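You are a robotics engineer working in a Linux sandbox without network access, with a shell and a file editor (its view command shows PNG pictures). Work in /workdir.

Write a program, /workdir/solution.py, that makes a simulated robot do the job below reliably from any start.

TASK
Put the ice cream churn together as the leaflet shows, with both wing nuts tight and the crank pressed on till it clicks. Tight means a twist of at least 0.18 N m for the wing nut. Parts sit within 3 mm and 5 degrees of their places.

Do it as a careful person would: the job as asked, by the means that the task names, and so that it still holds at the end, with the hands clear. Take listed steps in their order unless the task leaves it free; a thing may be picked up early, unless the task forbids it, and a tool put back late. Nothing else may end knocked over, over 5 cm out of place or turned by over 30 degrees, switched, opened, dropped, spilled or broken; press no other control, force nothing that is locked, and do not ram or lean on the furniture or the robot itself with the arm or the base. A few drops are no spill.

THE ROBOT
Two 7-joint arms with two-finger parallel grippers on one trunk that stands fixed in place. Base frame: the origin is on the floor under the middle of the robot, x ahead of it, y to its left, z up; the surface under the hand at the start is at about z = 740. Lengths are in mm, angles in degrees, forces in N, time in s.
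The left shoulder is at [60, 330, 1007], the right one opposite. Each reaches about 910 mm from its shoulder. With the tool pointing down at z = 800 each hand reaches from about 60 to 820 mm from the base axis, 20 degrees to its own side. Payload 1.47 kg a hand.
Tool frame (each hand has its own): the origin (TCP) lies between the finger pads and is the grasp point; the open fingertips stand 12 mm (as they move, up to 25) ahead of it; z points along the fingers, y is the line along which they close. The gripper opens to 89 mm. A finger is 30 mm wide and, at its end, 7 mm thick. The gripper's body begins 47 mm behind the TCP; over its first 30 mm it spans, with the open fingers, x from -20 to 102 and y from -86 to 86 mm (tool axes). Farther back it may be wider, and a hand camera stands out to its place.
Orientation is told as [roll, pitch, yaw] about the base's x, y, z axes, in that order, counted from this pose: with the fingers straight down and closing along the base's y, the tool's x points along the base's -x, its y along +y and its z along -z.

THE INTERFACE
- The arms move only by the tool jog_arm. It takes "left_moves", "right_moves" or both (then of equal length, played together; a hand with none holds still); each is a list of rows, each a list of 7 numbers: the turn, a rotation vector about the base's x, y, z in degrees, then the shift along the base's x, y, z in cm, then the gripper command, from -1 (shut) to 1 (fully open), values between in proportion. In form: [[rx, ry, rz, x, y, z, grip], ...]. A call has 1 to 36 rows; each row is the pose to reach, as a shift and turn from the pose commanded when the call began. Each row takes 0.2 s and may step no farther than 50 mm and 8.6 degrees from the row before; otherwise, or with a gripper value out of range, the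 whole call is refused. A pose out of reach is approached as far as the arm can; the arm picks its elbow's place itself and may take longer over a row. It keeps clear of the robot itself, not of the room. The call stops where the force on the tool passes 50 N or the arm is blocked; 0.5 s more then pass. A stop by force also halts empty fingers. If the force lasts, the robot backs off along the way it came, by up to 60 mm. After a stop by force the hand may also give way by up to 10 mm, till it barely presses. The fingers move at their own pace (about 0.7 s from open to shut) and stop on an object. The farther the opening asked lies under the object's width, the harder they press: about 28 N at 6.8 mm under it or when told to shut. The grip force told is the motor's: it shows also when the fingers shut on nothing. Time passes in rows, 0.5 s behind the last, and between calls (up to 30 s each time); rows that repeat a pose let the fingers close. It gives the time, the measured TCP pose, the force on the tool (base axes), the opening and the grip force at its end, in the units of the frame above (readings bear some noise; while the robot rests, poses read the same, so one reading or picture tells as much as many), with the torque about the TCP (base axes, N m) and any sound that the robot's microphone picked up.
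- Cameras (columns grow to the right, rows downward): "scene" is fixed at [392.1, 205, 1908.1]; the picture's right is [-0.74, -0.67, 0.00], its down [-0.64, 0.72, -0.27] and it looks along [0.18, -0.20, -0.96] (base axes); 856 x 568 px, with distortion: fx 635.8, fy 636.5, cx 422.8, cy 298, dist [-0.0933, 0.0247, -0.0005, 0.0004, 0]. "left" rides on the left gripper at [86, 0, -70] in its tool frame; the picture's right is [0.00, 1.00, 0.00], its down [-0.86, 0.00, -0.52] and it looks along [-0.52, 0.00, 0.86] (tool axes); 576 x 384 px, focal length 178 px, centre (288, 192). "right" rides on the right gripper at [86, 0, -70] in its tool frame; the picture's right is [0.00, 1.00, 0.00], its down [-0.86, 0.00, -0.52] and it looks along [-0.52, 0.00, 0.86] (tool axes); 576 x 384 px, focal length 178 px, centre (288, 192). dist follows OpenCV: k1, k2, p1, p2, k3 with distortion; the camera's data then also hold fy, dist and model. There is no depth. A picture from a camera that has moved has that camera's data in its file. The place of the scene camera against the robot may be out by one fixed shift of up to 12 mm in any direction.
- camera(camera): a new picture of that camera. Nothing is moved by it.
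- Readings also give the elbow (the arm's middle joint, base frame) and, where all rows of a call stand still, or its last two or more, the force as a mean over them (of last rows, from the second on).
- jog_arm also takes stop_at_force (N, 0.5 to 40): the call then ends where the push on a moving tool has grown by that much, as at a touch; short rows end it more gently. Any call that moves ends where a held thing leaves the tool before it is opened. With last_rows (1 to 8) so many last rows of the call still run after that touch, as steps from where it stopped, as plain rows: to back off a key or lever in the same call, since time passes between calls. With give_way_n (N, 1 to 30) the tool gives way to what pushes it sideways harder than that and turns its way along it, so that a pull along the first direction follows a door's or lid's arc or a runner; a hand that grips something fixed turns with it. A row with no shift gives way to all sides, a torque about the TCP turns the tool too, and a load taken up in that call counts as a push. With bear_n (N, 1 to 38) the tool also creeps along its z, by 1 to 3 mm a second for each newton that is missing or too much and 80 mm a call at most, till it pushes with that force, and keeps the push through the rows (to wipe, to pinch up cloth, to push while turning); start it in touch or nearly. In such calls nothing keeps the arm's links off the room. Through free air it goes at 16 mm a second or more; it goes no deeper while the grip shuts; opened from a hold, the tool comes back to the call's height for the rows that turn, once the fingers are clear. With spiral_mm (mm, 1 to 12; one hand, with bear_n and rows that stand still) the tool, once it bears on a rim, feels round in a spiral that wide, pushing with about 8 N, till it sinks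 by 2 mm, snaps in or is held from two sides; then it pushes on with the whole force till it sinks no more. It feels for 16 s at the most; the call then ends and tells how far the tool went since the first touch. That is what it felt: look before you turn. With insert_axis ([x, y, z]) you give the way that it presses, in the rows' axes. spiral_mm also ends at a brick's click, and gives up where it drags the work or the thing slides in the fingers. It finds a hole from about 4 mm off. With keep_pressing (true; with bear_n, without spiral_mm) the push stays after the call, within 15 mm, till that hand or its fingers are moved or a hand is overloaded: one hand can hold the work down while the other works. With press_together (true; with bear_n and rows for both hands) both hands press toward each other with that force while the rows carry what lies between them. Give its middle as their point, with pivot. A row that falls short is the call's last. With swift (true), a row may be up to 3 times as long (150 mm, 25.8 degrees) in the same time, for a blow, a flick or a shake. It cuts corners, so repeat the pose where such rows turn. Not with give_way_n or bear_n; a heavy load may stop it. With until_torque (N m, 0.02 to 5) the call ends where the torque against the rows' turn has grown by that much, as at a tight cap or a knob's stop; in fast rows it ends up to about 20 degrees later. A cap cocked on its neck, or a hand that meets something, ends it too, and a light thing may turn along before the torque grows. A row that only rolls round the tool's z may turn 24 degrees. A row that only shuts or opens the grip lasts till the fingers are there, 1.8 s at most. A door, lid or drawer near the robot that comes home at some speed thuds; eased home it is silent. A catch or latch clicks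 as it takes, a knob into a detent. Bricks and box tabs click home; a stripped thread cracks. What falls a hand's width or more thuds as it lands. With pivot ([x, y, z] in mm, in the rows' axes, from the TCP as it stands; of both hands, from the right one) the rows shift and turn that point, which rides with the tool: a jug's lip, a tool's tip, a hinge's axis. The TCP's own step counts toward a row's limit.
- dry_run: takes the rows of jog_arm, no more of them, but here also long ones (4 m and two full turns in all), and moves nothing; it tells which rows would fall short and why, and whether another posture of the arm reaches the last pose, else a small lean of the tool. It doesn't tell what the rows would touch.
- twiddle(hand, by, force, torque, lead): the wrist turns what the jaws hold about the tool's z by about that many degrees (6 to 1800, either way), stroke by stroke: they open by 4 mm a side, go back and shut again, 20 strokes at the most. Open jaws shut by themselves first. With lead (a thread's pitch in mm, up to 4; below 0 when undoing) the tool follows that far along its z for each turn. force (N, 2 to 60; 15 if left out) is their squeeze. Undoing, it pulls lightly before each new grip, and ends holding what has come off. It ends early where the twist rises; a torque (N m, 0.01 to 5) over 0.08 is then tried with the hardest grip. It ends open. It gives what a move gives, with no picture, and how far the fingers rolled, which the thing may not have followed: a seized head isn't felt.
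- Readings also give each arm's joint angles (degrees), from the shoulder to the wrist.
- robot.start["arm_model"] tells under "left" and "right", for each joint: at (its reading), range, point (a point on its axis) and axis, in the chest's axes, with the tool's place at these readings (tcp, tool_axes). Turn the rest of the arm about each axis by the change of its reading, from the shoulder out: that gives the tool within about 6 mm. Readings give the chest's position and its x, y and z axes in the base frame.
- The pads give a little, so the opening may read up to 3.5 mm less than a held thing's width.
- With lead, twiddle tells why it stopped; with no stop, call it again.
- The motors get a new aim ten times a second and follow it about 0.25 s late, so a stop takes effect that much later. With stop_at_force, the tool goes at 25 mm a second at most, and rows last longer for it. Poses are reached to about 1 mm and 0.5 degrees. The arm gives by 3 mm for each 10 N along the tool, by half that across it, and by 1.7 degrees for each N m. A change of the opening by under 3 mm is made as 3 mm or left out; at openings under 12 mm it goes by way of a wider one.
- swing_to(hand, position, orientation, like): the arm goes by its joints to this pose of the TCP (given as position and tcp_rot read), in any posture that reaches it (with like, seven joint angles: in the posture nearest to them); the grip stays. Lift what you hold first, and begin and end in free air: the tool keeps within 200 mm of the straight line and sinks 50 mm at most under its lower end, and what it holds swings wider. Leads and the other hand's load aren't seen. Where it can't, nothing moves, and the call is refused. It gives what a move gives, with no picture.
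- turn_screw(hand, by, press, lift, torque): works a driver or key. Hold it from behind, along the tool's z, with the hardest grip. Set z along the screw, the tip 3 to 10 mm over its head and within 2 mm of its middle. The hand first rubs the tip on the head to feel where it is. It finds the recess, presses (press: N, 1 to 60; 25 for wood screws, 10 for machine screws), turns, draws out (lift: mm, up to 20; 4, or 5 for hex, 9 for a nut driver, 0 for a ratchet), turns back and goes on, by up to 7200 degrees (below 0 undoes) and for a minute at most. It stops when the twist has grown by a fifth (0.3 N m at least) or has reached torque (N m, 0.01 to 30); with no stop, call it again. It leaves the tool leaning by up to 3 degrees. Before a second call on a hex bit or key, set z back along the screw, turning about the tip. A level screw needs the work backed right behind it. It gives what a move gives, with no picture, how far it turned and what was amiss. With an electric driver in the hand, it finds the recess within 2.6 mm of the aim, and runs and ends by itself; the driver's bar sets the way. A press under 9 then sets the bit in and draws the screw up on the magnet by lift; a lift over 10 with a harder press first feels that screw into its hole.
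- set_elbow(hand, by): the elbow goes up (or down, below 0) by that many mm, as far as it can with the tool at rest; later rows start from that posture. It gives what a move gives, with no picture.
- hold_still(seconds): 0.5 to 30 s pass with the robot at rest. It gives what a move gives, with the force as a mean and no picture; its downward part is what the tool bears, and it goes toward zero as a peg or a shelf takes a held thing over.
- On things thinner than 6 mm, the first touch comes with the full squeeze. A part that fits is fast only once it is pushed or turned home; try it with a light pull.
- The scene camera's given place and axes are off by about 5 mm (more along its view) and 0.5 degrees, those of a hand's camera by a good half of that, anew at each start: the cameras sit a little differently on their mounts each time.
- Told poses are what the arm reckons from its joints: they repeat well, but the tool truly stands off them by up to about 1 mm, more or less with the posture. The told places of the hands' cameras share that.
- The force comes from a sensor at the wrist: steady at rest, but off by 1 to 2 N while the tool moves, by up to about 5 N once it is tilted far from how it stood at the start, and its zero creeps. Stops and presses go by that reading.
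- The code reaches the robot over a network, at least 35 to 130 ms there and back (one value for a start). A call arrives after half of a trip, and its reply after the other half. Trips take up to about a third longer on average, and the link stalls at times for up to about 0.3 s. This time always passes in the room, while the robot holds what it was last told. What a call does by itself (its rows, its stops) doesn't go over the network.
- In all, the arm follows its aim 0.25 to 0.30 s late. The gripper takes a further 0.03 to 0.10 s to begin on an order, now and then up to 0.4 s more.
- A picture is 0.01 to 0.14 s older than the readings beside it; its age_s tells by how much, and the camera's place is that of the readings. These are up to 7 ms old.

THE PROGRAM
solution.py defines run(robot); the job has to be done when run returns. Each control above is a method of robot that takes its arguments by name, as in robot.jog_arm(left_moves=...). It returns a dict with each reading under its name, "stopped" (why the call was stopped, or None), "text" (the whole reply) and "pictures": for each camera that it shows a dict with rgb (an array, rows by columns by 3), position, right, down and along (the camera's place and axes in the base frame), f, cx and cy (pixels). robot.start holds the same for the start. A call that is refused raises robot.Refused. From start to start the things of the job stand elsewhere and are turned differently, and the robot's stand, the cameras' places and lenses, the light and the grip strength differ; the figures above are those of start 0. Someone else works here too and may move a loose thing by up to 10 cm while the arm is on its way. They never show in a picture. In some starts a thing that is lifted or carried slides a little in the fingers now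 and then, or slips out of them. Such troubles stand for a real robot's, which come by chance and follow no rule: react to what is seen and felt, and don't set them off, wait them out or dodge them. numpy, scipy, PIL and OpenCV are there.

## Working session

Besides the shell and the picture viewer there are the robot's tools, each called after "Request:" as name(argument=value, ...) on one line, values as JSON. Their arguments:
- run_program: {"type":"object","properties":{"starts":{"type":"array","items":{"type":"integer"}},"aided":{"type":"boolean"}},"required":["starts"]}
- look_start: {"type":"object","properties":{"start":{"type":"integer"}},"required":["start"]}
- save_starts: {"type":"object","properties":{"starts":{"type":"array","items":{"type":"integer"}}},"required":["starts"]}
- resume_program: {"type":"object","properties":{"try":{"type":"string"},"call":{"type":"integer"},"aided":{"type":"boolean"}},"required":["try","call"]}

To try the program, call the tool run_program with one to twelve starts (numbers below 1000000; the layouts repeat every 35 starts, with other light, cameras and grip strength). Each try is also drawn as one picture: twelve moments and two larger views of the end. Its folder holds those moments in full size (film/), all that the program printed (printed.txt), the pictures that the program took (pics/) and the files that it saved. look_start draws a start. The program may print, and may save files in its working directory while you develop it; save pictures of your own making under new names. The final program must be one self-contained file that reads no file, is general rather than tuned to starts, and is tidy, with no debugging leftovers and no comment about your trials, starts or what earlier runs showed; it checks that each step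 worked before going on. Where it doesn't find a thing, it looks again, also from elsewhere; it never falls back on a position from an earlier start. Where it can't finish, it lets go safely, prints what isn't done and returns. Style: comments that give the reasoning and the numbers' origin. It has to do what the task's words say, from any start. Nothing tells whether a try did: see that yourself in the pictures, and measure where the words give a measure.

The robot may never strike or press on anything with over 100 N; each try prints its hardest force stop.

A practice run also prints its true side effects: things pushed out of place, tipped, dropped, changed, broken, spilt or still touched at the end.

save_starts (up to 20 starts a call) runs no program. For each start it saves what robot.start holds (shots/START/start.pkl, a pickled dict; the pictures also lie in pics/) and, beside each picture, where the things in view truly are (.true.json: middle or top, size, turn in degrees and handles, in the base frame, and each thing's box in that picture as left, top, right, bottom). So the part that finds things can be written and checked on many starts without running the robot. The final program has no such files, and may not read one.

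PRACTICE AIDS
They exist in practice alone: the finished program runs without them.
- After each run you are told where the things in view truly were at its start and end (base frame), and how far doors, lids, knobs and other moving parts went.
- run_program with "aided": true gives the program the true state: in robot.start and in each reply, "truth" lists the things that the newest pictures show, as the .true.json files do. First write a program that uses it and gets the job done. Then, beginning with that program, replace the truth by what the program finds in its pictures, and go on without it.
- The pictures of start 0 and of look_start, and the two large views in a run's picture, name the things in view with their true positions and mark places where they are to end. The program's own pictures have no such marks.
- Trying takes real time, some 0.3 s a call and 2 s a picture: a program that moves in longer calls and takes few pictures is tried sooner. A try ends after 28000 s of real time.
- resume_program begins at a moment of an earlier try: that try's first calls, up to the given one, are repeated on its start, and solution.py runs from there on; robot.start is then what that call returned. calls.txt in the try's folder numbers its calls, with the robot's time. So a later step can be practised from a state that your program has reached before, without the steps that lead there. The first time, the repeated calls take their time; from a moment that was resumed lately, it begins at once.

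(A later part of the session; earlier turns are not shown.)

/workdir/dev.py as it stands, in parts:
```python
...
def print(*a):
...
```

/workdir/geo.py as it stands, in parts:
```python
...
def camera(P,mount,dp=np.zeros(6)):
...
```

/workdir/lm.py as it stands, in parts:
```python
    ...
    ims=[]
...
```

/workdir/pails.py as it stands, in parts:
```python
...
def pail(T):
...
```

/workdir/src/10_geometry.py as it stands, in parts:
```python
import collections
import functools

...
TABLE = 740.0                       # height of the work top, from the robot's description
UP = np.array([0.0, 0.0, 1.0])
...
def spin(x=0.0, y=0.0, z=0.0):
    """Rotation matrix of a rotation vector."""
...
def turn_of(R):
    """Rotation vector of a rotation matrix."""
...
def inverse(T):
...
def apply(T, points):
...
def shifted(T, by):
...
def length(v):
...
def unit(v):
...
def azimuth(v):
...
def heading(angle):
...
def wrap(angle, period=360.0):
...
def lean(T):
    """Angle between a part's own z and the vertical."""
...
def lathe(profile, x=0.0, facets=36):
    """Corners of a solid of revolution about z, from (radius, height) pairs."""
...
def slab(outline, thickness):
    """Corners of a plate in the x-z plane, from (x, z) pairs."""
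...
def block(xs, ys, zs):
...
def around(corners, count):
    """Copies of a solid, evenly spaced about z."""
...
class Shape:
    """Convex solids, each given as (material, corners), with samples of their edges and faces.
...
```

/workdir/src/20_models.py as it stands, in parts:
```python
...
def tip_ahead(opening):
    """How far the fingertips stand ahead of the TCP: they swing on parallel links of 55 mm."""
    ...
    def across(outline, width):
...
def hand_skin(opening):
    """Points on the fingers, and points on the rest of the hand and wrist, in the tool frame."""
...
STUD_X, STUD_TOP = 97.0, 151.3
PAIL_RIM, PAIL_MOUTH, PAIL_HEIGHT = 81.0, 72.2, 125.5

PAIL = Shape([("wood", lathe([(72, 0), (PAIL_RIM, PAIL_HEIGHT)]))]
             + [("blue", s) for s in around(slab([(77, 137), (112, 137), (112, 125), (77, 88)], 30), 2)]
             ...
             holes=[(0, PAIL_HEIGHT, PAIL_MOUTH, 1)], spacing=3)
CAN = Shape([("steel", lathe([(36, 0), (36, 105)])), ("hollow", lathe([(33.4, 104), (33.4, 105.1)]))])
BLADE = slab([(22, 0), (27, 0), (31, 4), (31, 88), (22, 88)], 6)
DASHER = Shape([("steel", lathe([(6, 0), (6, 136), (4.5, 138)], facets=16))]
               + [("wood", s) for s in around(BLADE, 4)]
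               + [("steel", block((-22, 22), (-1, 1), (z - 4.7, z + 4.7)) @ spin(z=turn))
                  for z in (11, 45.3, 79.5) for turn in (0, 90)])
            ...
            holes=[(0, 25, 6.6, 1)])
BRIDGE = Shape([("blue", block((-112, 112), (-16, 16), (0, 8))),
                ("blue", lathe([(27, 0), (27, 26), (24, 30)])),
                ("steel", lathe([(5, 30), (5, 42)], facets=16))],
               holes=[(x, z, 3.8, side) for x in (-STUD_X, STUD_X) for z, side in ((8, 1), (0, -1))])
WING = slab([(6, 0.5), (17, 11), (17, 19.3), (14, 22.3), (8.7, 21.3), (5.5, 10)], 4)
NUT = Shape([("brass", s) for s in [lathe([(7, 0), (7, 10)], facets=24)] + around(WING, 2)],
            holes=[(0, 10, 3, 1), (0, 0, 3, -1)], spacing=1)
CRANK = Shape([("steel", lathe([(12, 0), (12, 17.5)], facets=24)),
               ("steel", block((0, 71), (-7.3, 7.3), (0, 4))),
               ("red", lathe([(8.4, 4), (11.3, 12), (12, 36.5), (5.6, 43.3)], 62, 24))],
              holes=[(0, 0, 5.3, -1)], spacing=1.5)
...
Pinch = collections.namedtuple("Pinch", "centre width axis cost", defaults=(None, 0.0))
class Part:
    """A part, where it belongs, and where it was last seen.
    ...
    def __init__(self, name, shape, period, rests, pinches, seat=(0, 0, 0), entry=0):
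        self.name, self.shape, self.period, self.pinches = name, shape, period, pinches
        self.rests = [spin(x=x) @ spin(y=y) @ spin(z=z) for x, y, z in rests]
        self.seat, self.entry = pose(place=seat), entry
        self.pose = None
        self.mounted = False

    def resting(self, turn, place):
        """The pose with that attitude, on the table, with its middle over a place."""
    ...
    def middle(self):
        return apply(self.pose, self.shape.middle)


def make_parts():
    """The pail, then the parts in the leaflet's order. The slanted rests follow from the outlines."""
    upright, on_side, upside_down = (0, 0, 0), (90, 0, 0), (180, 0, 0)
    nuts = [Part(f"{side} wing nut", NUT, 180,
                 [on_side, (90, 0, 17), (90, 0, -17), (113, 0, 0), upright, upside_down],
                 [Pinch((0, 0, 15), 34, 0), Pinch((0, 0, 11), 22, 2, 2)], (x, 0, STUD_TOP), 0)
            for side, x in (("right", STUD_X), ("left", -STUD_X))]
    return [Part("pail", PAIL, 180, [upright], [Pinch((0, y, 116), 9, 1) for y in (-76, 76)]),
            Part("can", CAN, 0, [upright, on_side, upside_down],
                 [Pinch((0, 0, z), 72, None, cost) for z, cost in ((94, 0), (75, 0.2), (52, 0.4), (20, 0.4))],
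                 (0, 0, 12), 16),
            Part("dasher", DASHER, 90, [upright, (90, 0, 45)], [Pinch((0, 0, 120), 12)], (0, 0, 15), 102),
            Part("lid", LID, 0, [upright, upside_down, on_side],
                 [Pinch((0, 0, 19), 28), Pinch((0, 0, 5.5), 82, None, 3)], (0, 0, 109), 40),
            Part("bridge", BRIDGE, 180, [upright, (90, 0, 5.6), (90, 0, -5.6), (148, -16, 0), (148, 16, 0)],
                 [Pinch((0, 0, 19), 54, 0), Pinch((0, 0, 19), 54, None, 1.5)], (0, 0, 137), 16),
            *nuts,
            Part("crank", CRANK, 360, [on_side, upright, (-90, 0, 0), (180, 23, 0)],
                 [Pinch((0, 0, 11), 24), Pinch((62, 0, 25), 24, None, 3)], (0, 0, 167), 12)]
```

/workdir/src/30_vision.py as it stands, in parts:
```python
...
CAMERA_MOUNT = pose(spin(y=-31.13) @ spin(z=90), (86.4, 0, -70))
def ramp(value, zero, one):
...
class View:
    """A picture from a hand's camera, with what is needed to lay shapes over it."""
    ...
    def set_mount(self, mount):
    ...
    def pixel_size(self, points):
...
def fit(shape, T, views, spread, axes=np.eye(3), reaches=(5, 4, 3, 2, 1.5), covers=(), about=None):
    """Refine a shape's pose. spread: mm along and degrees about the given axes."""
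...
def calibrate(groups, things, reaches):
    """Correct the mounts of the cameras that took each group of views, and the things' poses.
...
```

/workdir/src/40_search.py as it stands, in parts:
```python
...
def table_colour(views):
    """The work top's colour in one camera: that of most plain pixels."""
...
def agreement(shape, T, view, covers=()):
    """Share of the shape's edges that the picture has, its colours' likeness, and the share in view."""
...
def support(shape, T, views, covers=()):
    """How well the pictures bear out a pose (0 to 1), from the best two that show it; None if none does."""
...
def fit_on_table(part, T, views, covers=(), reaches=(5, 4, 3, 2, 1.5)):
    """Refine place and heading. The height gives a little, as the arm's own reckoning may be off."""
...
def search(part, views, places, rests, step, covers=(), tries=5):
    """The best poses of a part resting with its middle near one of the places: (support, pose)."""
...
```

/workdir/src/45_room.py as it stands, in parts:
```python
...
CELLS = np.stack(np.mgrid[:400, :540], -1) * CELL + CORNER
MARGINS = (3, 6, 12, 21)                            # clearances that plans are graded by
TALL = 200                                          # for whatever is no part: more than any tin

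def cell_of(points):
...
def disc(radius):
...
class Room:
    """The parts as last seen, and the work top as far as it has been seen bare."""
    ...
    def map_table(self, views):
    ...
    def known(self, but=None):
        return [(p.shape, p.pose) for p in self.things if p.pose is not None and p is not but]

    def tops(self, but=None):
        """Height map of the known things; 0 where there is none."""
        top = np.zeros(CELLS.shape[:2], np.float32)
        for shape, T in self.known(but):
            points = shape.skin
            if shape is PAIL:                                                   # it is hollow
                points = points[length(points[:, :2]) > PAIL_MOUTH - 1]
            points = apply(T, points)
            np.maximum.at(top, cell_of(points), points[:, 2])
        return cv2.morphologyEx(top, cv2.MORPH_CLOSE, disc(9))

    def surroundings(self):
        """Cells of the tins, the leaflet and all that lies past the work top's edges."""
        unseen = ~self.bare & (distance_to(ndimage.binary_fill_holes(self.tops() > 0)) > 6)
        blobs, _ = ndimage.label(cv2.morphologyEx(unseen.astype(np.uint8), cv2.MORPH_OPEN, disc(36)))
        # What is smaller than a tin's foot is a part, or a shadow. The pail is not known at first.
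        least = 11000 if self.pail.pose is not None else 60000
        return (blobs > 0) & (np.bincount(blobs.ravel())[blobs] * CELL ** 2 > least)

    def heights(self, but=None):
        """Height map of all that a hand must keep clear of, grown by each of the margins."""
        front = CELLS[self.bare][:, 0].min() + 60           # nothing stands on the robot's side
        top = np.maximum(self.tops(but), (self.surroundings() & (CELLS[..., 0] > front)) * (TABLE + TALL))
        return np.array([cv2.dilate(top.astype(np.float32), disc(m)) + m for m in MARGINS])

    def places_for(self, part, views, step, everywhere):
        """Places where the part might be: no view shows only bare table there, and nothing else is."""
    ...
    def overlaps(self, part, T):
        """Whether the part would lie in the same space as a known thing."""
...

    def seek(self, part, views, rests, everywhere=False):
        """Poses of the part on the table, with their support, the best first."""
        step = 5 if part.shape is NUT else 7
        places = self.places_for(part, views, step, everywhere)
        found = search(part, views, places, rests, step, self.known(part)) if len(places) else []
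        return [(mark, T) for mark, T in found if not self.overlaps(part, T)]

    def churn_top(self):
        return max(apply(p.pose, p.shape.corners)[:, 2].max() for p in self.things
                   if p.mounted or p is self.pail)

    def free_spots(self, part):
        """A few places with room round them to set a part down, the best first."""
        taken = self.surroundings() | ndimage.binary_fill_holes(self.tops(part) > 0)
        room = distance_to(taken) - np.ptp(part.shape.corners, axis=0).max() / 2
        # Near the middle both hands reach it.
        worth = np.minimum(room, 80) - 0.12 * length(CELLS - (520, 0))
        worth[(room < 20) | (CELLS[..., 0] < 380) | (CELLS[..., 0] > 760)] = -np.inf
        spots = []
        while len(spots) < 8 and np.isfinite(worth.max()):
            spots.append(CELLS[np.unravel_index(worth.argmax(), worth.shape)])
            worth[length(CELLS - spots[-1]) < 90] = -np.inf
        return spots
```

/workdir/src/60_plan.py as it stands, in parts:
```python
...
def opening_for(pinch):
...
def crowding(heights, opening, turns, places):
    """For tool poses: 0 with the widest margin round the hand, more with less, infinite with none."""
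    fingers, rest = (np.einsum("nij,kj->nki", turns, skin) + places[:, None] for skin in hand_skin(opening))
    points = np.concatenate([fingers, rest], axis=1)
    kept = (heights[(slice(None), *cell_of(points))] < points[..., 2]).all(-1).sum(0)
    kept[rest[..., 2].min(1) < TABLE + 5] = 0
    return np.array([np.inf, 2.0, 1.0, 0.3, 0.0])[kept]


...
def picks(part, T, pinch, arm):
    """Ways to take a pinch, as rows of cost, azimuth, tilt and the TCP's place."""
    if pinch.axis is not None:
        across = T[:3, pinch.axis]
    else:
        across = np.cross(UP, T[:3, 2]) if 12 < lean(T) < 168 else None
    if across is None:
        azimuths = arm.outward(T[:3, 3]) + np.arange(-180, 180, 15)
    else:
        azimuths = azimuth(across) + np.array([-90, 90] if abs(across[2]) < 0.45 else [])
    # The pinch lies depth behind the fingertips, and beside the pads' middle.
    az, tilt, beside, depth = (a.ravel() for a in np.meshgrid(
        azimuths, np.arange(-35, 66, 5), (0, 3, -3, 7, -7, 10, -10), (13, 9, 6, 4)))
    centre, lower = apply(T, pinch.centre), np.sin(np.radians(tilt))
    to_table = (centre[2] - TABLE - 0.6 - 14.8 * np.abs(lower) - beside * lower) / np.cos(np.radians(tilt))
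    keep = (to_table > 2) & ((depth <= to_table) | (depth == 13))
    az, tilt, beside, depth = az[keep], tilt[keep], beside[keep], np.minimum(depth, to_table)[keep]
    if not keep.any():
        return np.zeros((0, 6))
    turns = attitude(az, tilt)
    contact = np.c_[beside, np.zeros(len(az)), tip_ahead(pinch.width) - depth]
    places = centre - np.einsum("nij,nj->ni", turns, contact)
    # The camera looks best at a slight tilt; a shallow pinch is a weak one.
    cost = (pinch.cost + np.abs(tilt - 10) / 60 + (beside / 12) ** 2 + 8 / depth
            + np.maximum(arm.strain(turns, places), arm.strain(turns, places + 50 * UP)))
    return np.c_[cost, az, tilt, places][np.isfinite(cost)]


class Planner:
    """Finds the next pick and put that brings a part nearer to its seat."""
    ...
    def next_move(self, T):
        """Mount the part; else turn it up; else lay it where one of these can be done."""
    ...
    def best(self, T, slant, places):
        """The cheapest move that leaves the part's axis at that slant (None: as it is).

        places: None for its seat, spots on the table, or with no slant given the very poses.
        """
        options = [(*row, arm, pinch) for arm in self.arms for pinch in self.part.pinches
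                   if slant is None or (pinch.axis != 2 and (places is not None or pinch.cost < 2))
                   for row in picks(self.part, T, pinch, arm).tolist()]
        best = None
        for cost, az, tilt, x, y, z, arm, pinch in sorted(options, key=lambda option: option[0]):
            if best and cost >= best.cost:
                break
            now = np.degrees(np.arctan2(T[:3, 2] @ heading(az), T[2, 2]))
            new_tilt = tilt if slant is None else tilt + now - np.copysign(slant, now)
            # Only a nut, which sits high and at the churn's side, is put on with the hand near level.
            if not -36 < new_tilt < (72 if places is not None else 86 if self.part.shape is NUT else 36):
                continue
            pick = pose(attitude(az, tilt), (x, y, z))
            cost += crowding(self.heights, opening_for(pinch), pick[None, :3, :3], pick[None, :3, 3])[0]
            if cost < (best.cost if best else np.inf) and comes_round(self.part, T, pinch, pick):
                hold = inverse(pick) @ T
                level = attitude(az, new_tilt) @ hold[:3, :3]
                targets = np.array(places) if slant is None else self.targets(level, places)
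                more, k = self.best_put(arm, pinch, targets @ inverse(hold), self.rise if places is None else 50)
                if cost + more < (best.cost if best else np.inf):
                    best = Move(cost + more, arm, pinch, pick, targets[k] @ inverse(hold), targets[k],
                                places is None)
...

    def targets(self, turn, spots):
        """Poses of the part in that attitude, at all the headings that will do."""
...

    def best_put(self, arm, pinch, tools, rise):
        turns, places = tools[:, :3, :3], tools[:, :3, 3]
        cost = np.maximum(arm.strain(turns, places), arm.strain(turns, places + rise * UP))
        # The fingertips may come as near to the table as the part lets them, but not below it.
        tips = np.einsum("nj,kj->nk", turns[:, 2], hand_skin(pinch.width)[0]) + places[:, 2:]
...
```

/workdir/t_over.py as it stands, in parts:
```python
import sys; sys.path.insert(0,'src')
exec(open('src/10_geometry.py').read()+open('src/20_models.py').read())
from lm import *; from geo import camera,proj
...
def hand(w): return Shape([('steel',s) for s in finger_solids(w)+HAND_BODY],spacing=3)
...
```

```bash
cd /workdir; python3 - <<'EOF'
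import re
def sub(f,a,b,n=1):
    s=open(f).read(); assert a in s,(f,a); open(f,'w').write(s.replace(a,b) if n==0 else s.replace(a,b,n))
# ---- models
m='src/20_models.py'
s=open(m).read()
a=s.index('PAIL = Shape('); b=s.index('CAN = Shape(')
s=s[:a]+'''PAIL_SOLIDS = ([("wood", lathe([(72, 0), (PAIL_RIM, PAIL_HEIGHT)]))]
               + [("blue", s) for s in around(slab([(77, 137), (112, 137), (112, 125), (77, 88)], 30), 2)]
               + [("steel", s) for s in around(lathe([(3, 137), (3, STUD_TOP)], STUD_X, 16), 2)])
BRIDGE_SOLIDS = [("blue", block((-112, 112), (-16, 16), (0, 8))),
                 ("blue", lathe([(27, 0), (27, 26), (24, 30)])),
                 ("steel", lathe([(5, 30), (5, 42)], facets=16))]
MOUTH = (0, PAIL_HEIGHT, PAIL_MOUTH, 1)

PAIL = Shape(PAIL_SOLIDS, [MOUTH], spacing=3)
BRIDGED_PAIL = Shape(PAIL_SOLIDS + [(m, s + 137 * UP) for m, s in BRIDGE_SOLIDS], [MOUTH], spacing=3)
PAIL_DEPTHS = Shape([("wood", lathe([(72, 0), (79, 100)]))], spacing=30)    # hides what lies deep in it
'''+s[b:]
a=s.index('BRIDGE = Shape(['); b=s.index('               holes=[(x, z, 3.8')
s=s[:a]+'BRIDGE = Shape(BRIDGE_SOLIDS,\n'+s[b:]
s=s.replace('''        self.pose = None
        self.mounted = False
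''','''        self.pose = None
        self.seen = False               # whether the pose still holds
        self.mounted = False
''')
s=s.replace('''        return apply(self.pose, self.shape.middle)
''','''        return apply(self.pose, self.shape.middle)

    @property
    def on_table(self):
        return apply(self.pose, self.shape.corners)[:, 2].min() < TABLE + 4
''')
s=s.replace('Part("pail", PAIL, 180, [upright], [Pinch((0, y, 116), 9, 1) for y in (-76, 76)])','Part("pail", PAIL, 180, [upright], [])')
s=s.replace('[Pinch((0, 0, 120), 12)]','[Pinch((0, 0, 124), 12)]')
s=s.replace('[Pinch((0, 0, 11), 24), Pinch((62, 0, 25), 24, None, 3)]','[Pinch((0, 0, 13), 24, 0), Pinch((0, 0, 13), 24, None, 1), Pinch((62, 0, 25), 24, None, 3)]')
s=s.replace('[Pinch((0, 0, 19), 54, 0), Pinch((0, 0, 19), 54, None, 1.5)]','[Pinch((0, 0, 20), 54, 0), Pinch((0, 0, 20), 54, None, 1.5)]')
open(m,'w').write(s)

# ---- room
r='src/45_room.py'
sub(r,'''TALL = 200 ''','''SURE, FAIR = 0.55, 0.35                             # support that proves a pose, and that keeps one
TALL = 200 ''')
sub(r,'''        return [(p.shape, p.pose) for p in self.things if p.pose is not None and p is not but]
''','''        return [(p.shape, p.pose) for p in self.things
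                if p.seen and p is not but and not (p.mounted and but is self.pail)]

    def place(self, thing, T):
        """Note a thing's pose. The mounted parts ride with the pail."""
        if thing is self.pail:
            # The leaflet's view from above has the crank on the right: that end is the pail's +x.
            T = T @ pose(spin(z=180)) if T[1, 0] > 0 else T
            for part in self.parts:
                if part.mounted:
                    part.pose = T @ part.seat
        thing.pose, thing.seen = T, True

    def join(self, part, T):
        """Note that a part sits in its seat, at the heading that T has."""
        part.seat = pose(spin(z=azimuth((inverse(self.pail.pose) @ T)[:3, 0])), part.seat[:3, 3])
        part.mounted = True
        self.place(part, self.pail.pose @ part.seat)
        if part.shape is BRIDGE:
            self.pail.shape = BRIDGED_PAIL
''')
sub(r,"if shape is PAIL:                                                   # it is hollow","if shape is self.pail.shape:                                        # it is hollow")
sub(r,"11000 if self.pail.pose is not None else","11000 if self.pail.seen else")
sub(r,"disc(m)) + m for m in MARGINS])","disc(m)) + 2 + m / 4 for m in MARGINS])")
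s=open(r).read()
a=s.index('    def seek('); b=s.index('    def churn_top')
s=s[:a]+'''    def find(self, thing, views, within=None, rests=None, everywhere=False):
        """Search the table for a thing, within that far of its last place if given; True if found."""
        step = 5 if thing.shape is NUT else 7
        places = self.places_for(thing, views, step, everywhere)
        if within:
            places = places[length(places - thing.middle[:2]) < within]
        if len(places):
            for mark, T in search(thing, views, places, rests or thing.rests, step, self.known(thing)):
                if mark > SURE and not self.overlaps(thing, T):
                    self.place(thing, T)
                    return True
        return False

    def confirm(self, thing, views, covers=(), least=FAIR):
        """Refine a thing's pose; False if the views show that it has gone, None if they cannot tell."""
        covers = [*self.known(thing), *covers]
        if support(thing.shape, thing.pose, views, covers) is None:
            return None
        if thing.on_table:
            T = fit_on_table(thing, thing.pose, views, covers)
        else:
            T = fit(thing.shape, thing.pose, views, [3] * 6)
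        if (support(thing.shape, T, views, covers if thing.on_table else ()) or 0) < least:
            return False
        self.place(thing, T)
        return True

    def follow(self, view):
        """Bring the places of the loose things near the camera up to date."""
        self.map_table([view])
        for thing in self.things:
            if thing.seen and not thing.mounted and view.pixel_size(thing.middle) < 1.9:
                thing.seen = self.confirm(thing, [view]) is not False

    def find_on_churn(self, part, views, guesses):
        """Fit a part that may be on the churn, from each guess; True if it is there, seated or not."""
        covers = [(PAIL_DEPTHS, self.pail.pose)] + [(p.shape, p.pose) for p in self.parts
                                                    if p.mounted and p.shape not in (CAN, DASHER)]
        found = []
        for T in guesses:
            T = fit(part.shape, T, views, [3, 3, 3, 2, 2, 10], covers=covers, about=T[:3, 3] + 10 * UP)
            found.append((max(agreement(part.shape, T, view, covers)[0] for view in views), T))
        mark, T = max(found, key=lambda f: f[0])
        if mark > SURE:
            self.place(part, T)
            if self.misfit(part, T) < 1:
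                self.join(part, T)
        return mark > SURE

    def misfit(self, part, T):
        """How far a pose is off the part's seat, as a share of the 3 mm and 5 degrees allowed."""
        local = inverse(self.pail.pose @ part.seat) @ T
        turned = abs(wrap(azimuth(local[:3, 0]), part.period)) if part.shape in (BRIDGE, CRANK) else 0
        # Of a tall part only the top shows, so that is where it is judged.
        top = part.shape.corners[:, 2].max() * UP
        return max(length(apply(local, top) - top) / 3, lean(local) / 5, turned / 5)

'''+s[b:]
s=s.replace("worth = np.minimum(room, 80) - 0.12 * length(CELLS - (520, 0))","worth = np.minimum(room, 70) - 0.12 * length((CELLS - (540, 0)) * (2, 1))")
s=s.replace("(CELLS[..., 0] < 380)","(CELLS[..., 0] < 420)")
open(r,'w').write(s)

# ---- planner
p='src/60_plan.py'
sub(p,"(0, 3, -3, 7, -7, 10, -10), (13, 9, 6, 4)))","(0, 3, -3, 7, -7, 10, -10), (13, 10, 7, 4)))")
sub(p,"    keep = (to_table > 2) & ((depth <= to_table) | (depth == 13))\n","""    keep = (to_table > 2) & ((depth <= to_table) | (depth == 13)) & (np.abs(beside) <= 3 + np.abs(tilt) / 3)
""")
sub(p,'''    cost = (pinch.cost + np.abs(tilt - 10) / 60 + (beside / 12) ** 2 + 8 / depth
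''','''    # If the pinch's line slants, its lower end is reached that much less.
    slant = 0 if across is None else abs(across[2]) * pinch.width / 2
    cost = (pinch.cost + np.abs(tilt - 5) / 60 + (beside / 12) ** 2 + 12 / np.maximum(depth - slant + 2, 0.5)
''')
sub(p,"86 if self.part.shape is NUT","91 if self.part.shape is NUT")
sub(p,'''                more, k = self.best_put(arm, pinch, targets @ inverse(hold), self.rise if places is None else 50)
''','''                more, k = self.best_put(arm, pinch, targets, hold, places is None)
''')
sub(p,'''    def best_put(self, arm, pinch, tools, rise):
        turns, places = tools[:, :3, :3], tools[:, :3, 3]
        cost = np.maximum(arm.strain(turns, places), arm.strain(turns, places + rise * UP))
''','''    def best_put(self, arm, pinch, targets, hold, mounts):
        tools = targets @ inverse(hold)
        turns, places = tools[:, :3, :3], tools[:, :3, 3]
        cost = np.maximum(arm.strain(turns, places), arm.strain(turns, places + (self.rise if mounts else 50) * UP))
        if not mounts:
            # Better spots come first. A part left near its final heading needs less winding afterwards.
            cost += np.linspace(0, 0.8, len(cost))
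            cost += np.abs(wrap(azimuth(targets[:, :3, 0]) - azimuth(self.seat[:3, 0]), self.part.period or 1)) / 80
''')
EOF
cat > src/50_arm.py <<'EOF'


# ---------------------------------------------------------------- the arms

class Setback(Exception):
    """A step did not go as planned: look again and plan anew."""


def attitude(az, tilt, roll=0.0):
    """The tool's turn: its camera faces az, and tilt swings the fingers from straight down that way."""
    angles = np.stack(np.broadcast_arrays(az, roll, -tilt), -1)
    return Rotation.from_euler("ZXY", angles, degrees=True).as_matrix() * (1, -1, -1)


def angles_of(T):
    az, roll, nod = Rotation.from_matrix(T[:3, :3] * (1, -1, -1)).as_euler("ZXY", degrees=True)
    return np.array([az, -nod, roll])


# The joints at the parking place with the elbow up and the wrist unwound; both arms read alike.
PARKED_JOINTS = [-32, -39, 0, 137, 0, 82, -32]


class Arm:
    """One arm: its readings, the pose last commanded, what it holds, and moves along straight lines."""

    def __init__(self, robot, side):
        self.robot, self.side = robot, side
        self.sign = 1 if side == "left" else -1
        self.shoulder = np.add(robot.start["chest position"], (60, 330 * self.sign, 0))
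        self.home = pose(attitude(0, 0), (300, 480 * self.sign, 1050))      # clear of the other arm
        self.reply = robot.start
        self.aim = self.pose
        self.grip = 1.0
        self.mount, self.table_colour = CAMERA_MOUNT, None
        # The last joint tells which way round the wrist is wound.
        self.wound = self.outward(self.aim[:3, 3]) + self.sign * self.reading("joint angles")[6]
        self.part = self.hold = self.held_width = None      # hold: the part's pose in the tool frame
        self.sounds = ""
        self.failed = []                                    # poses at which something went wrong

    def reading(self, name):
        return np.array(self.reply[f"{self.side}_{name}"])

    @property
    def pose(self):
        turn = Rotation.from_euler("xyz", self.reading("tcp_rot"), degrees=True).as_matrix()
        return pose(turn * (-1, 1, -1), self.reading("position"))

    @property
    def opening(self):
        return float(self.reading("opening"))

    def skin(self):
        """Points on the hand and on what it holds, in the tool frame."""
        load = [apply(self.hold, self.part.shape.skin[::5])] if self.part else []
        return np.vstack([*hand_skin(10 * round(self.opening / 10)), *load])

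    def outward(self, place):
        return azimuth(place - self.shoulder)

    def strain(self, turns, places):
        """How awkward tool poses are: 0 if they are easy, infinite if they are out of reach.

        The arm's model puts the wrist's bend 247 mm behind the TCP and 76 mm beside the tool's
        axis, and at most 648 mm from the shoulder.
        """
        along = turns[..., 2]
        wrist = places - 247 * along
        back = self.shoulder - wrist
        behind = (back * along).sum(-1)
        span = np.hypot(behind, length(back - behind[..., None] * along) - 76)
        wound = np.abs(wrap(azimuth(turns[..., 1]) + 90 - self.outward(places)))
        steep = along[..., 2] < -0.8
        possible = ((span > 190) & (span < 643) & (wound < np.where(steep, 155, 100))
                    & (wrist[..., 0] > 170))                                    # the trunk is there
        cost = (wound / 100) ** 2 + ramp(span, 600, 643) + ramp(span, 260, 190) + ramp(wrist[..., 0], 260, 170)
        for T in self.failed:
            alike = (turns * T[:3, :3]).sum((-2, -1)) > 2.8                     # within 26 degrees
            cost = cost + 1.5 * (alike & (length(places - T[:3, 3]) < 70))
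        return np.where(possible, cost, np.inf)

    def way(self, start, goal, wound=None):
        """Poses from start to goal, a row apart. The wrist never winds past facing its shoulder."""
        def unwound(T, near):
            angles = angles_of(T)
            near = self.outward(T[:3, 3]) if near is None else near
            return angles + (near + wrap(angles[0] - near) - angles[0], 0, 0)

        a, b = unwound(start, wound), unwound(goal, None)
        # A row may step 50 mm and 8.6 degrees.
        count = int(max(length(goal[:3, 3] - start[:3, 3]) / 35, np.abs(b - a).sum() / 8)) + 1
        return [pose(attitude(*(a + (b - a) * k)), start[:3, 3] * (1 - k) + goal[:3, 3] * k)
                for k in np.arange(1, count + 1) / count]

    def jog(self, poses, **options):
        """Play the poses; True if the call was stopped on the way."""
        rows = [[*turn_of(T[:3, :3] @ self.aim[:3, :3].T).tolist(),
                 *((T[:3, 3] - self.aim[:3, 3]) / 10).tolist(), self.grip] for T in poses]
        self.reply = self.robot.jog_arm(**{f"{self.side}_moves": rows}, **options)
        self.sounds += str(self.reply.get("heard") or "")
        stopped = self.reply["stopped"]
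        arrived = not stopped and length(poses[-1][:3, 3] - self.pose[:3, 3]) < 3
        for T in poses if arrived else poses[:len(poses) // 2] + [self.pose]:
            self.wound += wrap(angles_of(T)[0] - self.wound)
        # After a stop, the robot takes the pose that it has as the one commanded.
        self.aim = poses[-1] if arrived else self.pose
        if self.part and ("left the tool" in (stopped or "") or self.opening < self.held_width - 5):
            part, self.part = self.part, None
            part.pose, part.seen = self.pose @ self.hold, False
            raise Setback("it slipped out of the fingers")
        return bool(stopped)

    def go(self, goal, via=()):
        """Move through free air."""
        poses = []
        for start, end in zip([self.aim, *via], [*via, goal]):
            count = int(length(end[:3, 3] - start[:3, 3]) / 40) + 1
            poses += ([shifted(end, (start - end)[:3, 3] * k / count) for k in range(count)][::-1] if len(via)
                      else self.way(start, end, self.wound))
        for _ in range(2):
            poses.append(goal)                            # the arm follows a row late
            for k in range(0, len(poses), 22):            # under half a turn in each call
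                if self.jog(poses[k:k + 22]):
                    self.failed.append(goal)
                    raise Setback("the arm met something")
                if self.aim is not poses[k:k + 22][-1]:
                    break
            if length(goal[:3, 3] - self.pose[:3, 3]) < 3:
                return
            poses = self.way(self.aim, goal, self.wound)
        self.failed.append(goal)
        raise Setback("the arm fell short")

    def feel(self, goal, force, step=4.0):
        """Move slowly until the push has grown by force; True if it touched."""
        count = min(36, int(length(goal[:3, 3] - self.aim[:3, 3]) / step) + 1)
        poses = [shifted(goal, (self.aim - goal)[:3, 3] * k / count) for k in range(count)]
        return self.jog(poses[::-1], stop_at_force=force)

    def open(self, width):
        """Set the fingers' opening; 0 squeezes whatever lies between them."""
        self.grip = float(np.clip(width / 44.45 - 1, -1, 1))
        self.jog([self.aim])

    def unwind(self):
        """At the parking place: go back to the usual posture if the elbow or the wrist has flipped."""
        if np.abs(self.reading("joint angles") - PARKED_JOINTS).max() > 70:
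            with contextlib.suppress(self.robot.Refused):
                self.reply = self.robot.swing_to(hand=self.side, position=self.home[:3, 3].tolist(),
                                                 orientation=[0, 0, 180], like=PARKED_JOINTS)
                self.aim, self.wound = self.pose, 0.0

    def picture(self):
        picture = self.robot.camera(camera=self.side)["pictures"][self.side]
        view = View(picture, self.pose[:3, 3], self.opening)
        view.set_mount(self.mount)
        view.table_colour = self.table_colour
        return view
EOF
sed -i 's/^import functools/import contextlib\nimport functools/' src/10_geometry.py
cat > src/70_job.py <<'EOF'


# ---------------------------------------------------------------- the job

# Places of the TCP (x, y to the hand's own side, z, azimuth) from which the work top is surveyed.
# The second set looks from other sides, and behind the pail.
STATIONS = [[(330, 280, 1000, 0), (520, 110, 1000, 0), (690, 270, 1000, 0)],
            [(400, 40, 980, -40), (450, 480, 980, 30), (680, 400, 1000, 20), (720, 170, 1020, -70)]]
TIGHT = 0.27                # N m: half as much again as is asked, for the sensor's noise


class Job:
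    def __init__(self, robot):
        self.room = Room()
        self.arms = [Arm(robot, side) for side in ("left", "right")]
        self.robot = robot
        self.tightened = []

    # ------------------------------------------------------------ moving about

    def lifts(self, arm, poses):
        """How much each pose must be raised for the hand and its load to pass well over all things."""
        points = np.einsum("nij,kj->nki", poses[:, :3, :3], arm.skin()) + poses[:, None, :3, 3]
        heights = np.maximum(self.room.heights(but=arm.part)[-1], TABLE) + 15
        return np.maximum((heights[cell_of(points)] - points[..., 2]).max(1), 0)

    def travel(self, arm, goal):
        """Go to a pose in an arc over whatever stands between, with the other arm out of the way."""
        for other in self.arms:
            if other is not arm and goal is not arm.home:
                self.park(other)
        poses = np.array([arm.aim, *arm.way(arm.aim, goal, arm.wound)])
        if arm.part and arm.part.shape is NUT:
            poses = self.round_the_pail(poses)
        run = np.r_[0, np.cumsum(length(np.diff(poses[:, :2, 3], axis=0)))]
        poses[:, 2, 3] += (self.lifts(arm, poses) - 0.6 * np.abs(run - run[:, None])).max(1)
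        arm.go(goal, poses)

    def round_the_pail(self, poses):
        """Bend a way round the front of the pail: a nut that fell in there could not be got out."""
        axis = self.room.pail.pose[:2, 3]
        poses = np.repeat(poses, max(1, 12 // len(poses)), axis=0)
        ends = axis - poses[[0, -1], :2, 3]
        angle, radius = np.linspace(*azimuth(ends), len(poses)), np.linspace(*length(ends), len(poses))
        radius[1:-1] = np.maximum(radius[1:-1], 150)
        poses[:, :2, 3] = axis - radius[:, None] * np.array([heading(a)[:2] for a in angle])
        return poses

    def park(self, arm):
        if length(arm.aim[:3, 3] - arm.home[:3, 3]) > 5:
            self.travel(arm, arm.home)
            arm.unwind()

    def clear_of_things(self, arm, T):
        return shifted(T, self.lifts(arm, T[None])[0] * UP)

    # ------------------------------------------------------------ looking

    def look_at(self, place, height, swing=0):
        """A picture of a place from the hand on that side, its camera turned by swing."""
        arm = self.arms[int(place[1] < 0)]
        az = arm.outward(place) + swing
        goal = self.clear_of_things(arm, pose(attitude(az, 20), (*(place - 40 * heading(az))[:2], height)))
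        while not np.isfinite(arm.strain(goal[:3, :3], goal[:3, 3])):
            goal = shifted(goal, 15 * unit((500, 250 * arm.sign, 1000) - goal[:3, 3]))
        self.travel(arm, goal)
        view = arm.picture()
        self.room.follow(view)
        return view

    def survey(self, stations, move):
        """Pictures of the whole work top: a list for each hand."""
        groups = []
        for arm in self.arms:
            groups.append([])
            for x, y, z, az in stations:
                move(arm, pose(attitude(az * arm.sign, 20), (x, y * arm.sign, z)))
                groups[-1].append(arm.picture())
            move(arm, arm.home)
        return groups

    def first_look(self):
        """Find all the things, and from them where the cameras sit."""
        room = self.room
        for arm in self.arms:
            arm.go(arm.home)                    # the hands start high above everything
            arm.unwind()
        groups = self.survey(STATIONS[0], Arm.go)
        for arm, views in zip(self.arms, groups):
            calibrate([views], [], (14, 10, 6, 4, 2, 1.5))
            arm.table_colour = table_colour(views)
            for view in views:
                view.table_colour = arm.table_colour
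        views = groups[0] + groups[1]
        room.map_table(views)
        # Large things first, so that bits of them are not taken for small ones.
        for thing in sorted(room.things, key=lambda thing: -thing.shape.radius):
            room.find(thing, views, rests=thing.rests[:1])
        calibrate(groups, [thing for thing in room.things if thing.seen], (4, 3, 2, 1.5))
        for arm, views in zip(self.arms, groups):
            arm.mount = views[0].mount
        right, left = (part for part in room.parts if part.shape is NUT)
        if right.seen and left.seen and right.middle[1] > left.middle[1]:
            right.pose, left.pose = left.pose, right.pose

    def look_for(self, thing):
        """Search round the place where a thing was last, then ever wider."""
        room = self.room
        if thing.pose is not None:
            views = []
            for swing in (0, -60, 60):
                views.append(self.look_at(thing.middle, 1000, swing))
                if self.lies_on_churn(thing, views) or room.find(thing, views, within=250):
                    return
        views = []
        for stations in STATIONS:
            views += sum(self.survey(stations, self.travel), [])
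            room.map_table(views)
            if room.find(thing, views) or room.find(thing, views, everywhere=True):
                return

    def lies_on_churn(self, part, views):
        """Whether a part that was let go of or lost over the churn is still on it."""
        room = self.room
        if part is room.pail or not room.pail.seen or length((part.pose - room.pail.pose)[:2, 3]) > 130:
            return False
        seat = room.pail.pose @ part.seat
        yaws = range(0, 180, 30) if part.shape is NUT else [azimuth(part.pose[:3, 0])]
        return room.find_on_churn(part, views, [part.pose] + [pose(spin(z=yaw), seat[:3, 3]) for yaw in yaws])

    def locate(self, part):
        """Make sure of where the part is, and of where the things round it are."""
        room = self.room
        for _ in range(3):
            for thing in room.things:
                if not thing.seen and (thing.pose is not None or thing in (part, room.pail)):
                    self.look_for(thing)
                    if not thing.seen:
                        thing.pose = None
                        if thing in (part, room.pail):
                            raise Setback(f"the {thing.name} is not to be seen")
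            if part.mounted:
                return
            view = self.look_at(part.middle, 940)
            if part.seen and part.on_table:
                # From near by, the attitudes that it can rest in are told apart.
                room.find(part, [view], within=12)
            if all(thing.seen or thing.pose is None for thing in room.things):
                return
        if not (part.seen and room.pail.seen):
            raise Setback("it is not where it seemed to be")

    def check_hold(self, arm):
        """Measure how the part sits in the fingers, as it may have slid. Returns the picture."""
        view, shape = arm.picture(), arm.part.shape
        T, between = view.tool @ arm.hold, apply(view.tool, (0, 0, 12))
        found = []
        for sag in (0, 4, 8, 13):
            # The pads leave it free to shift in their plane and to turn about their normal.
            guess = fit(shape, shifted(T, -sag * UP), [view], [3, 0.7, 3, 1, 4, 1.5], view.tool[:3, :3],
                        (8, 5, 3, 2, 1.5), about=between)
            found.append((agreement(shape, guess, view)[0] - sag / 200, guess))
        mark, T = max(found, key=lambda f: f[0])
        if mark > FAIR:
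            arm.hold = inverse(view.tool) @ T
        return view

    # ------------------------------------------------------------ taking and putting

    def take(self, part, move):
        arm, pinch, hold = move.arm, move.pinch, inverse(move.pick) @ part.pose
        arm.open(opening_for(pinch))
        self.travel(arm, self.clear_of_things(arm, shifted(move.pick, 35 * UP)))
        part.seen = self.room.confirm(part, [arm.picture()]) is not False
        pick = part.pose @ inverse(hold)
        if not part.seen or length((pick - move.pick)[:3, 3]) > 6:
            raise Setback("it has been moved")
        arm.go(pose(pick[:3, :3], (*pick[:2, 3], arm.aim[2, 3])))
        # Where the tips must get right down to the table, they feel for it and rise to their height.
        closed, opened = (apply(pick, hand_skin(w)[0])[:, 2].min() - TABLE for w in (pinch.width, opening_for(pinch)))
        if closed < 2:
            arm.feel(shifted(pick, -(opened + 2.5) * UP), 4, step=2)
            arm.go(shifted(arm.pose, opened * UP))
        else:
            arm.feel(pick, 6)
        if abs(arm.pose[2, 3] - pick[2, 3]) > 3:
            arm.failed.append(pick)
            raise Setback("the fingers came down on something")
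        arm.open(0)
        # The pads give by up to 3.5 mm.
        if not -5 < arm.opening - pinch.width < 3:
            arm.failed.append(pick)
            raise Setback("the fingers did not close on it")
        hold = inverse(arm.pose) @ part.pose
        hold[1, 3] -= apply(hold, pinch.centre)[1]                  # the fingers have centred it
        arm.part, arm.hold, arm.held_width = part, hold, arm.opening
        arm.go(shifted(arm.aim, 40 * UP))

    def release(self, arm):
        """Open the fingers and draw them back."""
        part, arm.part = arm.part, None
        if part:
            part.pose = arm.pose @ arm.hold
        arm.open(arm.opening + 18)
        arm.go(shifted(arm.aim, 45 * unit(UP - arm.aim[:3, 2])))

    def set_down(self, arm, target):
        """Put the held part on the table."""
        self.travel(arm, shifted(target, 30 * UP) @ inverse(arm.hold))
        self.check_hold(arm)
        put = target @ inverse(arm.hold)
        if apply(put, hand_skin(round(arm.opening))[1])[:, 2].min() < TABLE + 3:
            put = shifted(arm.aim, -30 * UP)                        # no room to make up for a slide
        arm.go(shifted(put, 15 * UP))
        arm.feel(shifted(put, -5 * UP), 3, step=2)
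        self.release(arm)

    def line_up(self, arm, seat, height):
        """Bring the held part to that height over its seat, by what its camera shows of both."""
        room = self.room
        view = self.check_hold(arm)
        covers = [(arm.part.shape, view.tool @ arm.hold)]
        if room.confirm(room.pail, [view], covers) is False and not room.find(room.pail, [view], within=130):
            room.pail.seen = False
            raise Setback("the pail has been moved")
        goal = shifted(room.pail.pose @ seat, height * UP) @ inverse(arm.hold)
        arm.go(pose(goal[:3, :3], (*goal[:2, 3], max(goal[2, 3], arm.aim[2, 3]))))
        arm.go(goal)

    def insert(self, arm, target):
        """Lower the held part into its seat. Its depth at the touch tells whether it went in."""
        room, part = self.room, arm.part
        seat = inverse(room.pail.pose) @ target
        above = max(room.churn_top() + 20 - target[2, 3], part.entry + 12)
        self.travel(arm, shifted(target, above * UP) @ inverse(arm.hold))
        self.line_up(arm, seat, part.entry + 10)
        offsets = [(0, 0, 0)] * 2 + [r * heading(a + 30 * r) for r in (1.5, 3) for a in range(0, 360, 90)]
        for offset in offsets:
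            self.line_up(arm, shifted(seat, offset), part.entry + 5)
            home = room.pail.pose @ shifted(seat, offset) @ inverse(arm.hold)
            # A nut is only set on its stud: more than 3 N would push it through the fingers.
            arm.feel(shifted(home, -4 * UP), 2.5 if part.shape is NUT else 7, step=2 if part.entry < 20 else 4)
            if 2 < arm.pose[2, 3] - home[2, 3] < min(part.entry - 3, 8):
                arm.feel(shifted(arm.aim, -15 * UP), 20, step=1)        # it is in, but sits tight
            if arm.pose[2, 3] - home[2, 3] < 2.5:
                return
            arm.go(shifted(arm.aim, (home[2, 3] + part.entry + 10 - arm.aim[2, 3]) * UP))
        raise Setback("it does not go in")

    def press_home(self, arm):
        """Press the crank harder and harder until it clicks."""
        for force in (15, 24, 32, 40):
            if not arm.sounds:
                arm.feel(shifted(arm.aim, -(0.3 * force + 5) * UP), force, step=0.7)
        if not arm.sounds:
            raise Setback("it did not click")

    def advance(self, part):
        """One pick and put towards mounting the part."""
        self.locate(part)
        if part.mounted:
            return
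        move = Planner(self.room, self.arms, part).next_move(part.pose)
        if not move:
            raise Setback("there is no way to take it")
        arm, origin = move.arm, part.pose
        self.take(part, move)
        try:
            if move.mounts:
                arm.sounds = ""
                self.insert(arm, move.target)
                if part.shape is CRANK:
                    self.press_home(arm)
                self.release(arm)
                part.seen = self.lies_on_churn(part, [arm.picture()])
            else:
                self.set_down(arm, move.target)
        except Setback:
            if arm.part:
                arm.failed.append(move.put)
                self.set_down(arm, origin)
            raise
        if angles_of(move.put)[1] > 45:
            self.park(arm)

    # ------------------------------------------------------------ the wing nuts

    def tighten(self, nut):
        """Turn a nut down by its wings, half a turn at a time, until it is tight."""
        room = self.room
        # The fingertips stay 6 mm over the top of the hub.
        grip = apply(nut.pose, (0, 0, 12 + tip_ahead(4)))
        arm = min(self.arms, key=lambda arm: length(grip - arm.shoulder))
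        end = arm.outward(grip) - 90
        az = end + 10 + (azimuth(nut.pose[:3, 0]) - end - 10) % 180
        arm.open(44)
        self.travel(arm, pose(attitude(az, 0), grip + 40 * UP))
        if room.confirm(room.pail, [arm.picture()], least=SURE) is False:
            room.pail.seen = False
            raise Setback("the pail has been moved")
        grip = apply(nut.pose, (0, 0, 12 + tip_ahead(4)))
        arm.go(pose(attitude(az, 0), grip + 30 * UP))
        if arm.feel(pose(attitude(az, 0), grip), 5):
            raise Setback("the fingers came down on something")
        for _ in range(24):
            zero = arm.reading("moment")[2]
            arm.open(0)
            if not 1.5 < arm.opening < 8:
                raise Setback("the fingers did not close on the wings")
            # The thread's pitch is 1 mm.
            start, grip = grip, grip - (az - end) / 360 * UP
            stopped = arm.jog(arm.way(arm.aim, pose(attitude(end, 0), grip), az), until_torque=0.1)
            az = end
            if stopped:
                # The twist now grows by 0.01 N m a degree: go on in small steps.
                az = end + wrap(angles_of(arm.pose)[0] - end - 90) + 90
                for _ in range(15):
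                    az -= 3
                    arm.jog([pose(attitude(az, 0), grip)] * 2)
                    if arm.reading("moment")[2] - zero > TIGHT:
                        self.tightened.append(nut)
                        nut.seat = shifted(nut.seat, (0, 0, 145 - nut.seat[2, 3]))
                        room.join(nut, pose(spin(z=az)))
                        return self.release(arm)
            arm.open(44)
            az = end + 10 + (az - end - 10) % 180
            arm.go(pose(attitude(az, 0), grip))
        raise Setback("it turns without getting tight")

    # ------------------------------------------------------------ the whole

    def persist(self, part, done, step, tries):
        """Repeat a step until it is done; False if the tries run out."""
        for _ in range(tries):
            if done():
                break
            try:
                step(part)
            except (Setback, self.robot.Refused) as trouble:
                print(f"{part.name}: {trouble}")
                self.hands_clear()
        return done()

    def hands_clear(self):
        for arm in self.arms:
            with contextlib.suppress(Setback, self.robot.Refused):
                if length(arm.aim[:3, 3] - arm.home[:3, 3]) > 5:
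                    self.release(arm)
            with contextlib.suppress(Setback, self.robot.Refused):
                self.park(arm)

    def assemble(self):
        self.first_look()
        for part in self.room.parts:
            if not self.persist(part, lambda: part.mounted, self.advance, 14):
                return
            if part.shape is NUT and not self.persist(part, lambda: part in self.tightened, self.tighten, 4):
                return


def run(robot):
    job = Job(robot)
    try:
        job.assemble()
    finally:
        job.hands_clear()
    undone = [f"the {part.name} is not {'tight' if part.mounted else 'on'}" for part in job.room.parts
              if not part.mounted or (part.shape is NUT and part not in job.tightened)]
    print("Not done: " + "; ".join(undone) if undone else "The churn is put together.")
EOF
grep -n "swing_to\|tcp_rot" dev.py | head -5; grep -h "tcp_rot" -m1 runs/020_start41/calls.txt | cut -c1-200; head -5 runs/020_start41/calls.txt | cut -c1-200
```

```text
22:    def pose(s,h): return np.array(s.last[h+'_position']),told(s.last[h+'_tcp_rot'])
1 5.1 s jog_arm
2 6.1 s jog_arm
3 11.1 s jog_arm
4 12.1 s jog_arm
5 14.1 s jog_arm
```

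```bash
cd /workdir; wc -l src/*; grep -c "def find_on_churn" src/45_room.py; grep -n "best_put" src/60_plan.py; python3 - <<'EOF'
from lib import *
print(Rotation.from_matrix(attitude(0,0)*(-1,1,-1)).as_euler('xyz',degrees=True))
L=load('020_start41'); print(L[0]['read']['left_tcp_rot'], [k for k in L[0]['read']])
print(L[6]['truth'][0])
EOF
```

```text
  186 src/10_geometry.py
  143 src/20_models.py
  244 src/30_vision.py
  121 src/40_search.py
  181 src/45_room.py
  159 src/50_arm.py
  151 src/60_plan.py
  369 src/70_job.py
 1554 total
1
120:                more, k = self.best_put(arm, pinch, targets, hold, places is None)
135:    def best_put(self, arm, pinch, targets, hold, mounts):
[  0.   0. 180.]
[-0.1, 20.1, 180.0] ['stopped', 't', 'left_position', 'left_tcp_rot', 'left_wrist_force', 'left_moment', 'left_opening', 'left_gripper_force', 'left_joint angles', 'left_elbow', 'right_position', 'right_tcp_rot', 'right_wrist_force', 'right_moment', 'right_opening', 'right_gripper_force', 'right_joint angles', 'right_elbow', "left joints allow a turn about the tool's z of", 'chest position', 'chest axes']
{'name': 'cream can', 'centre': [590.0, 273.0, 792.0], 'size': [72.0, 72.0, 105.0], 'yaw': -12.0, 'tilt': 0, 'foot_top_z': [740.0, 845.0]}
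```

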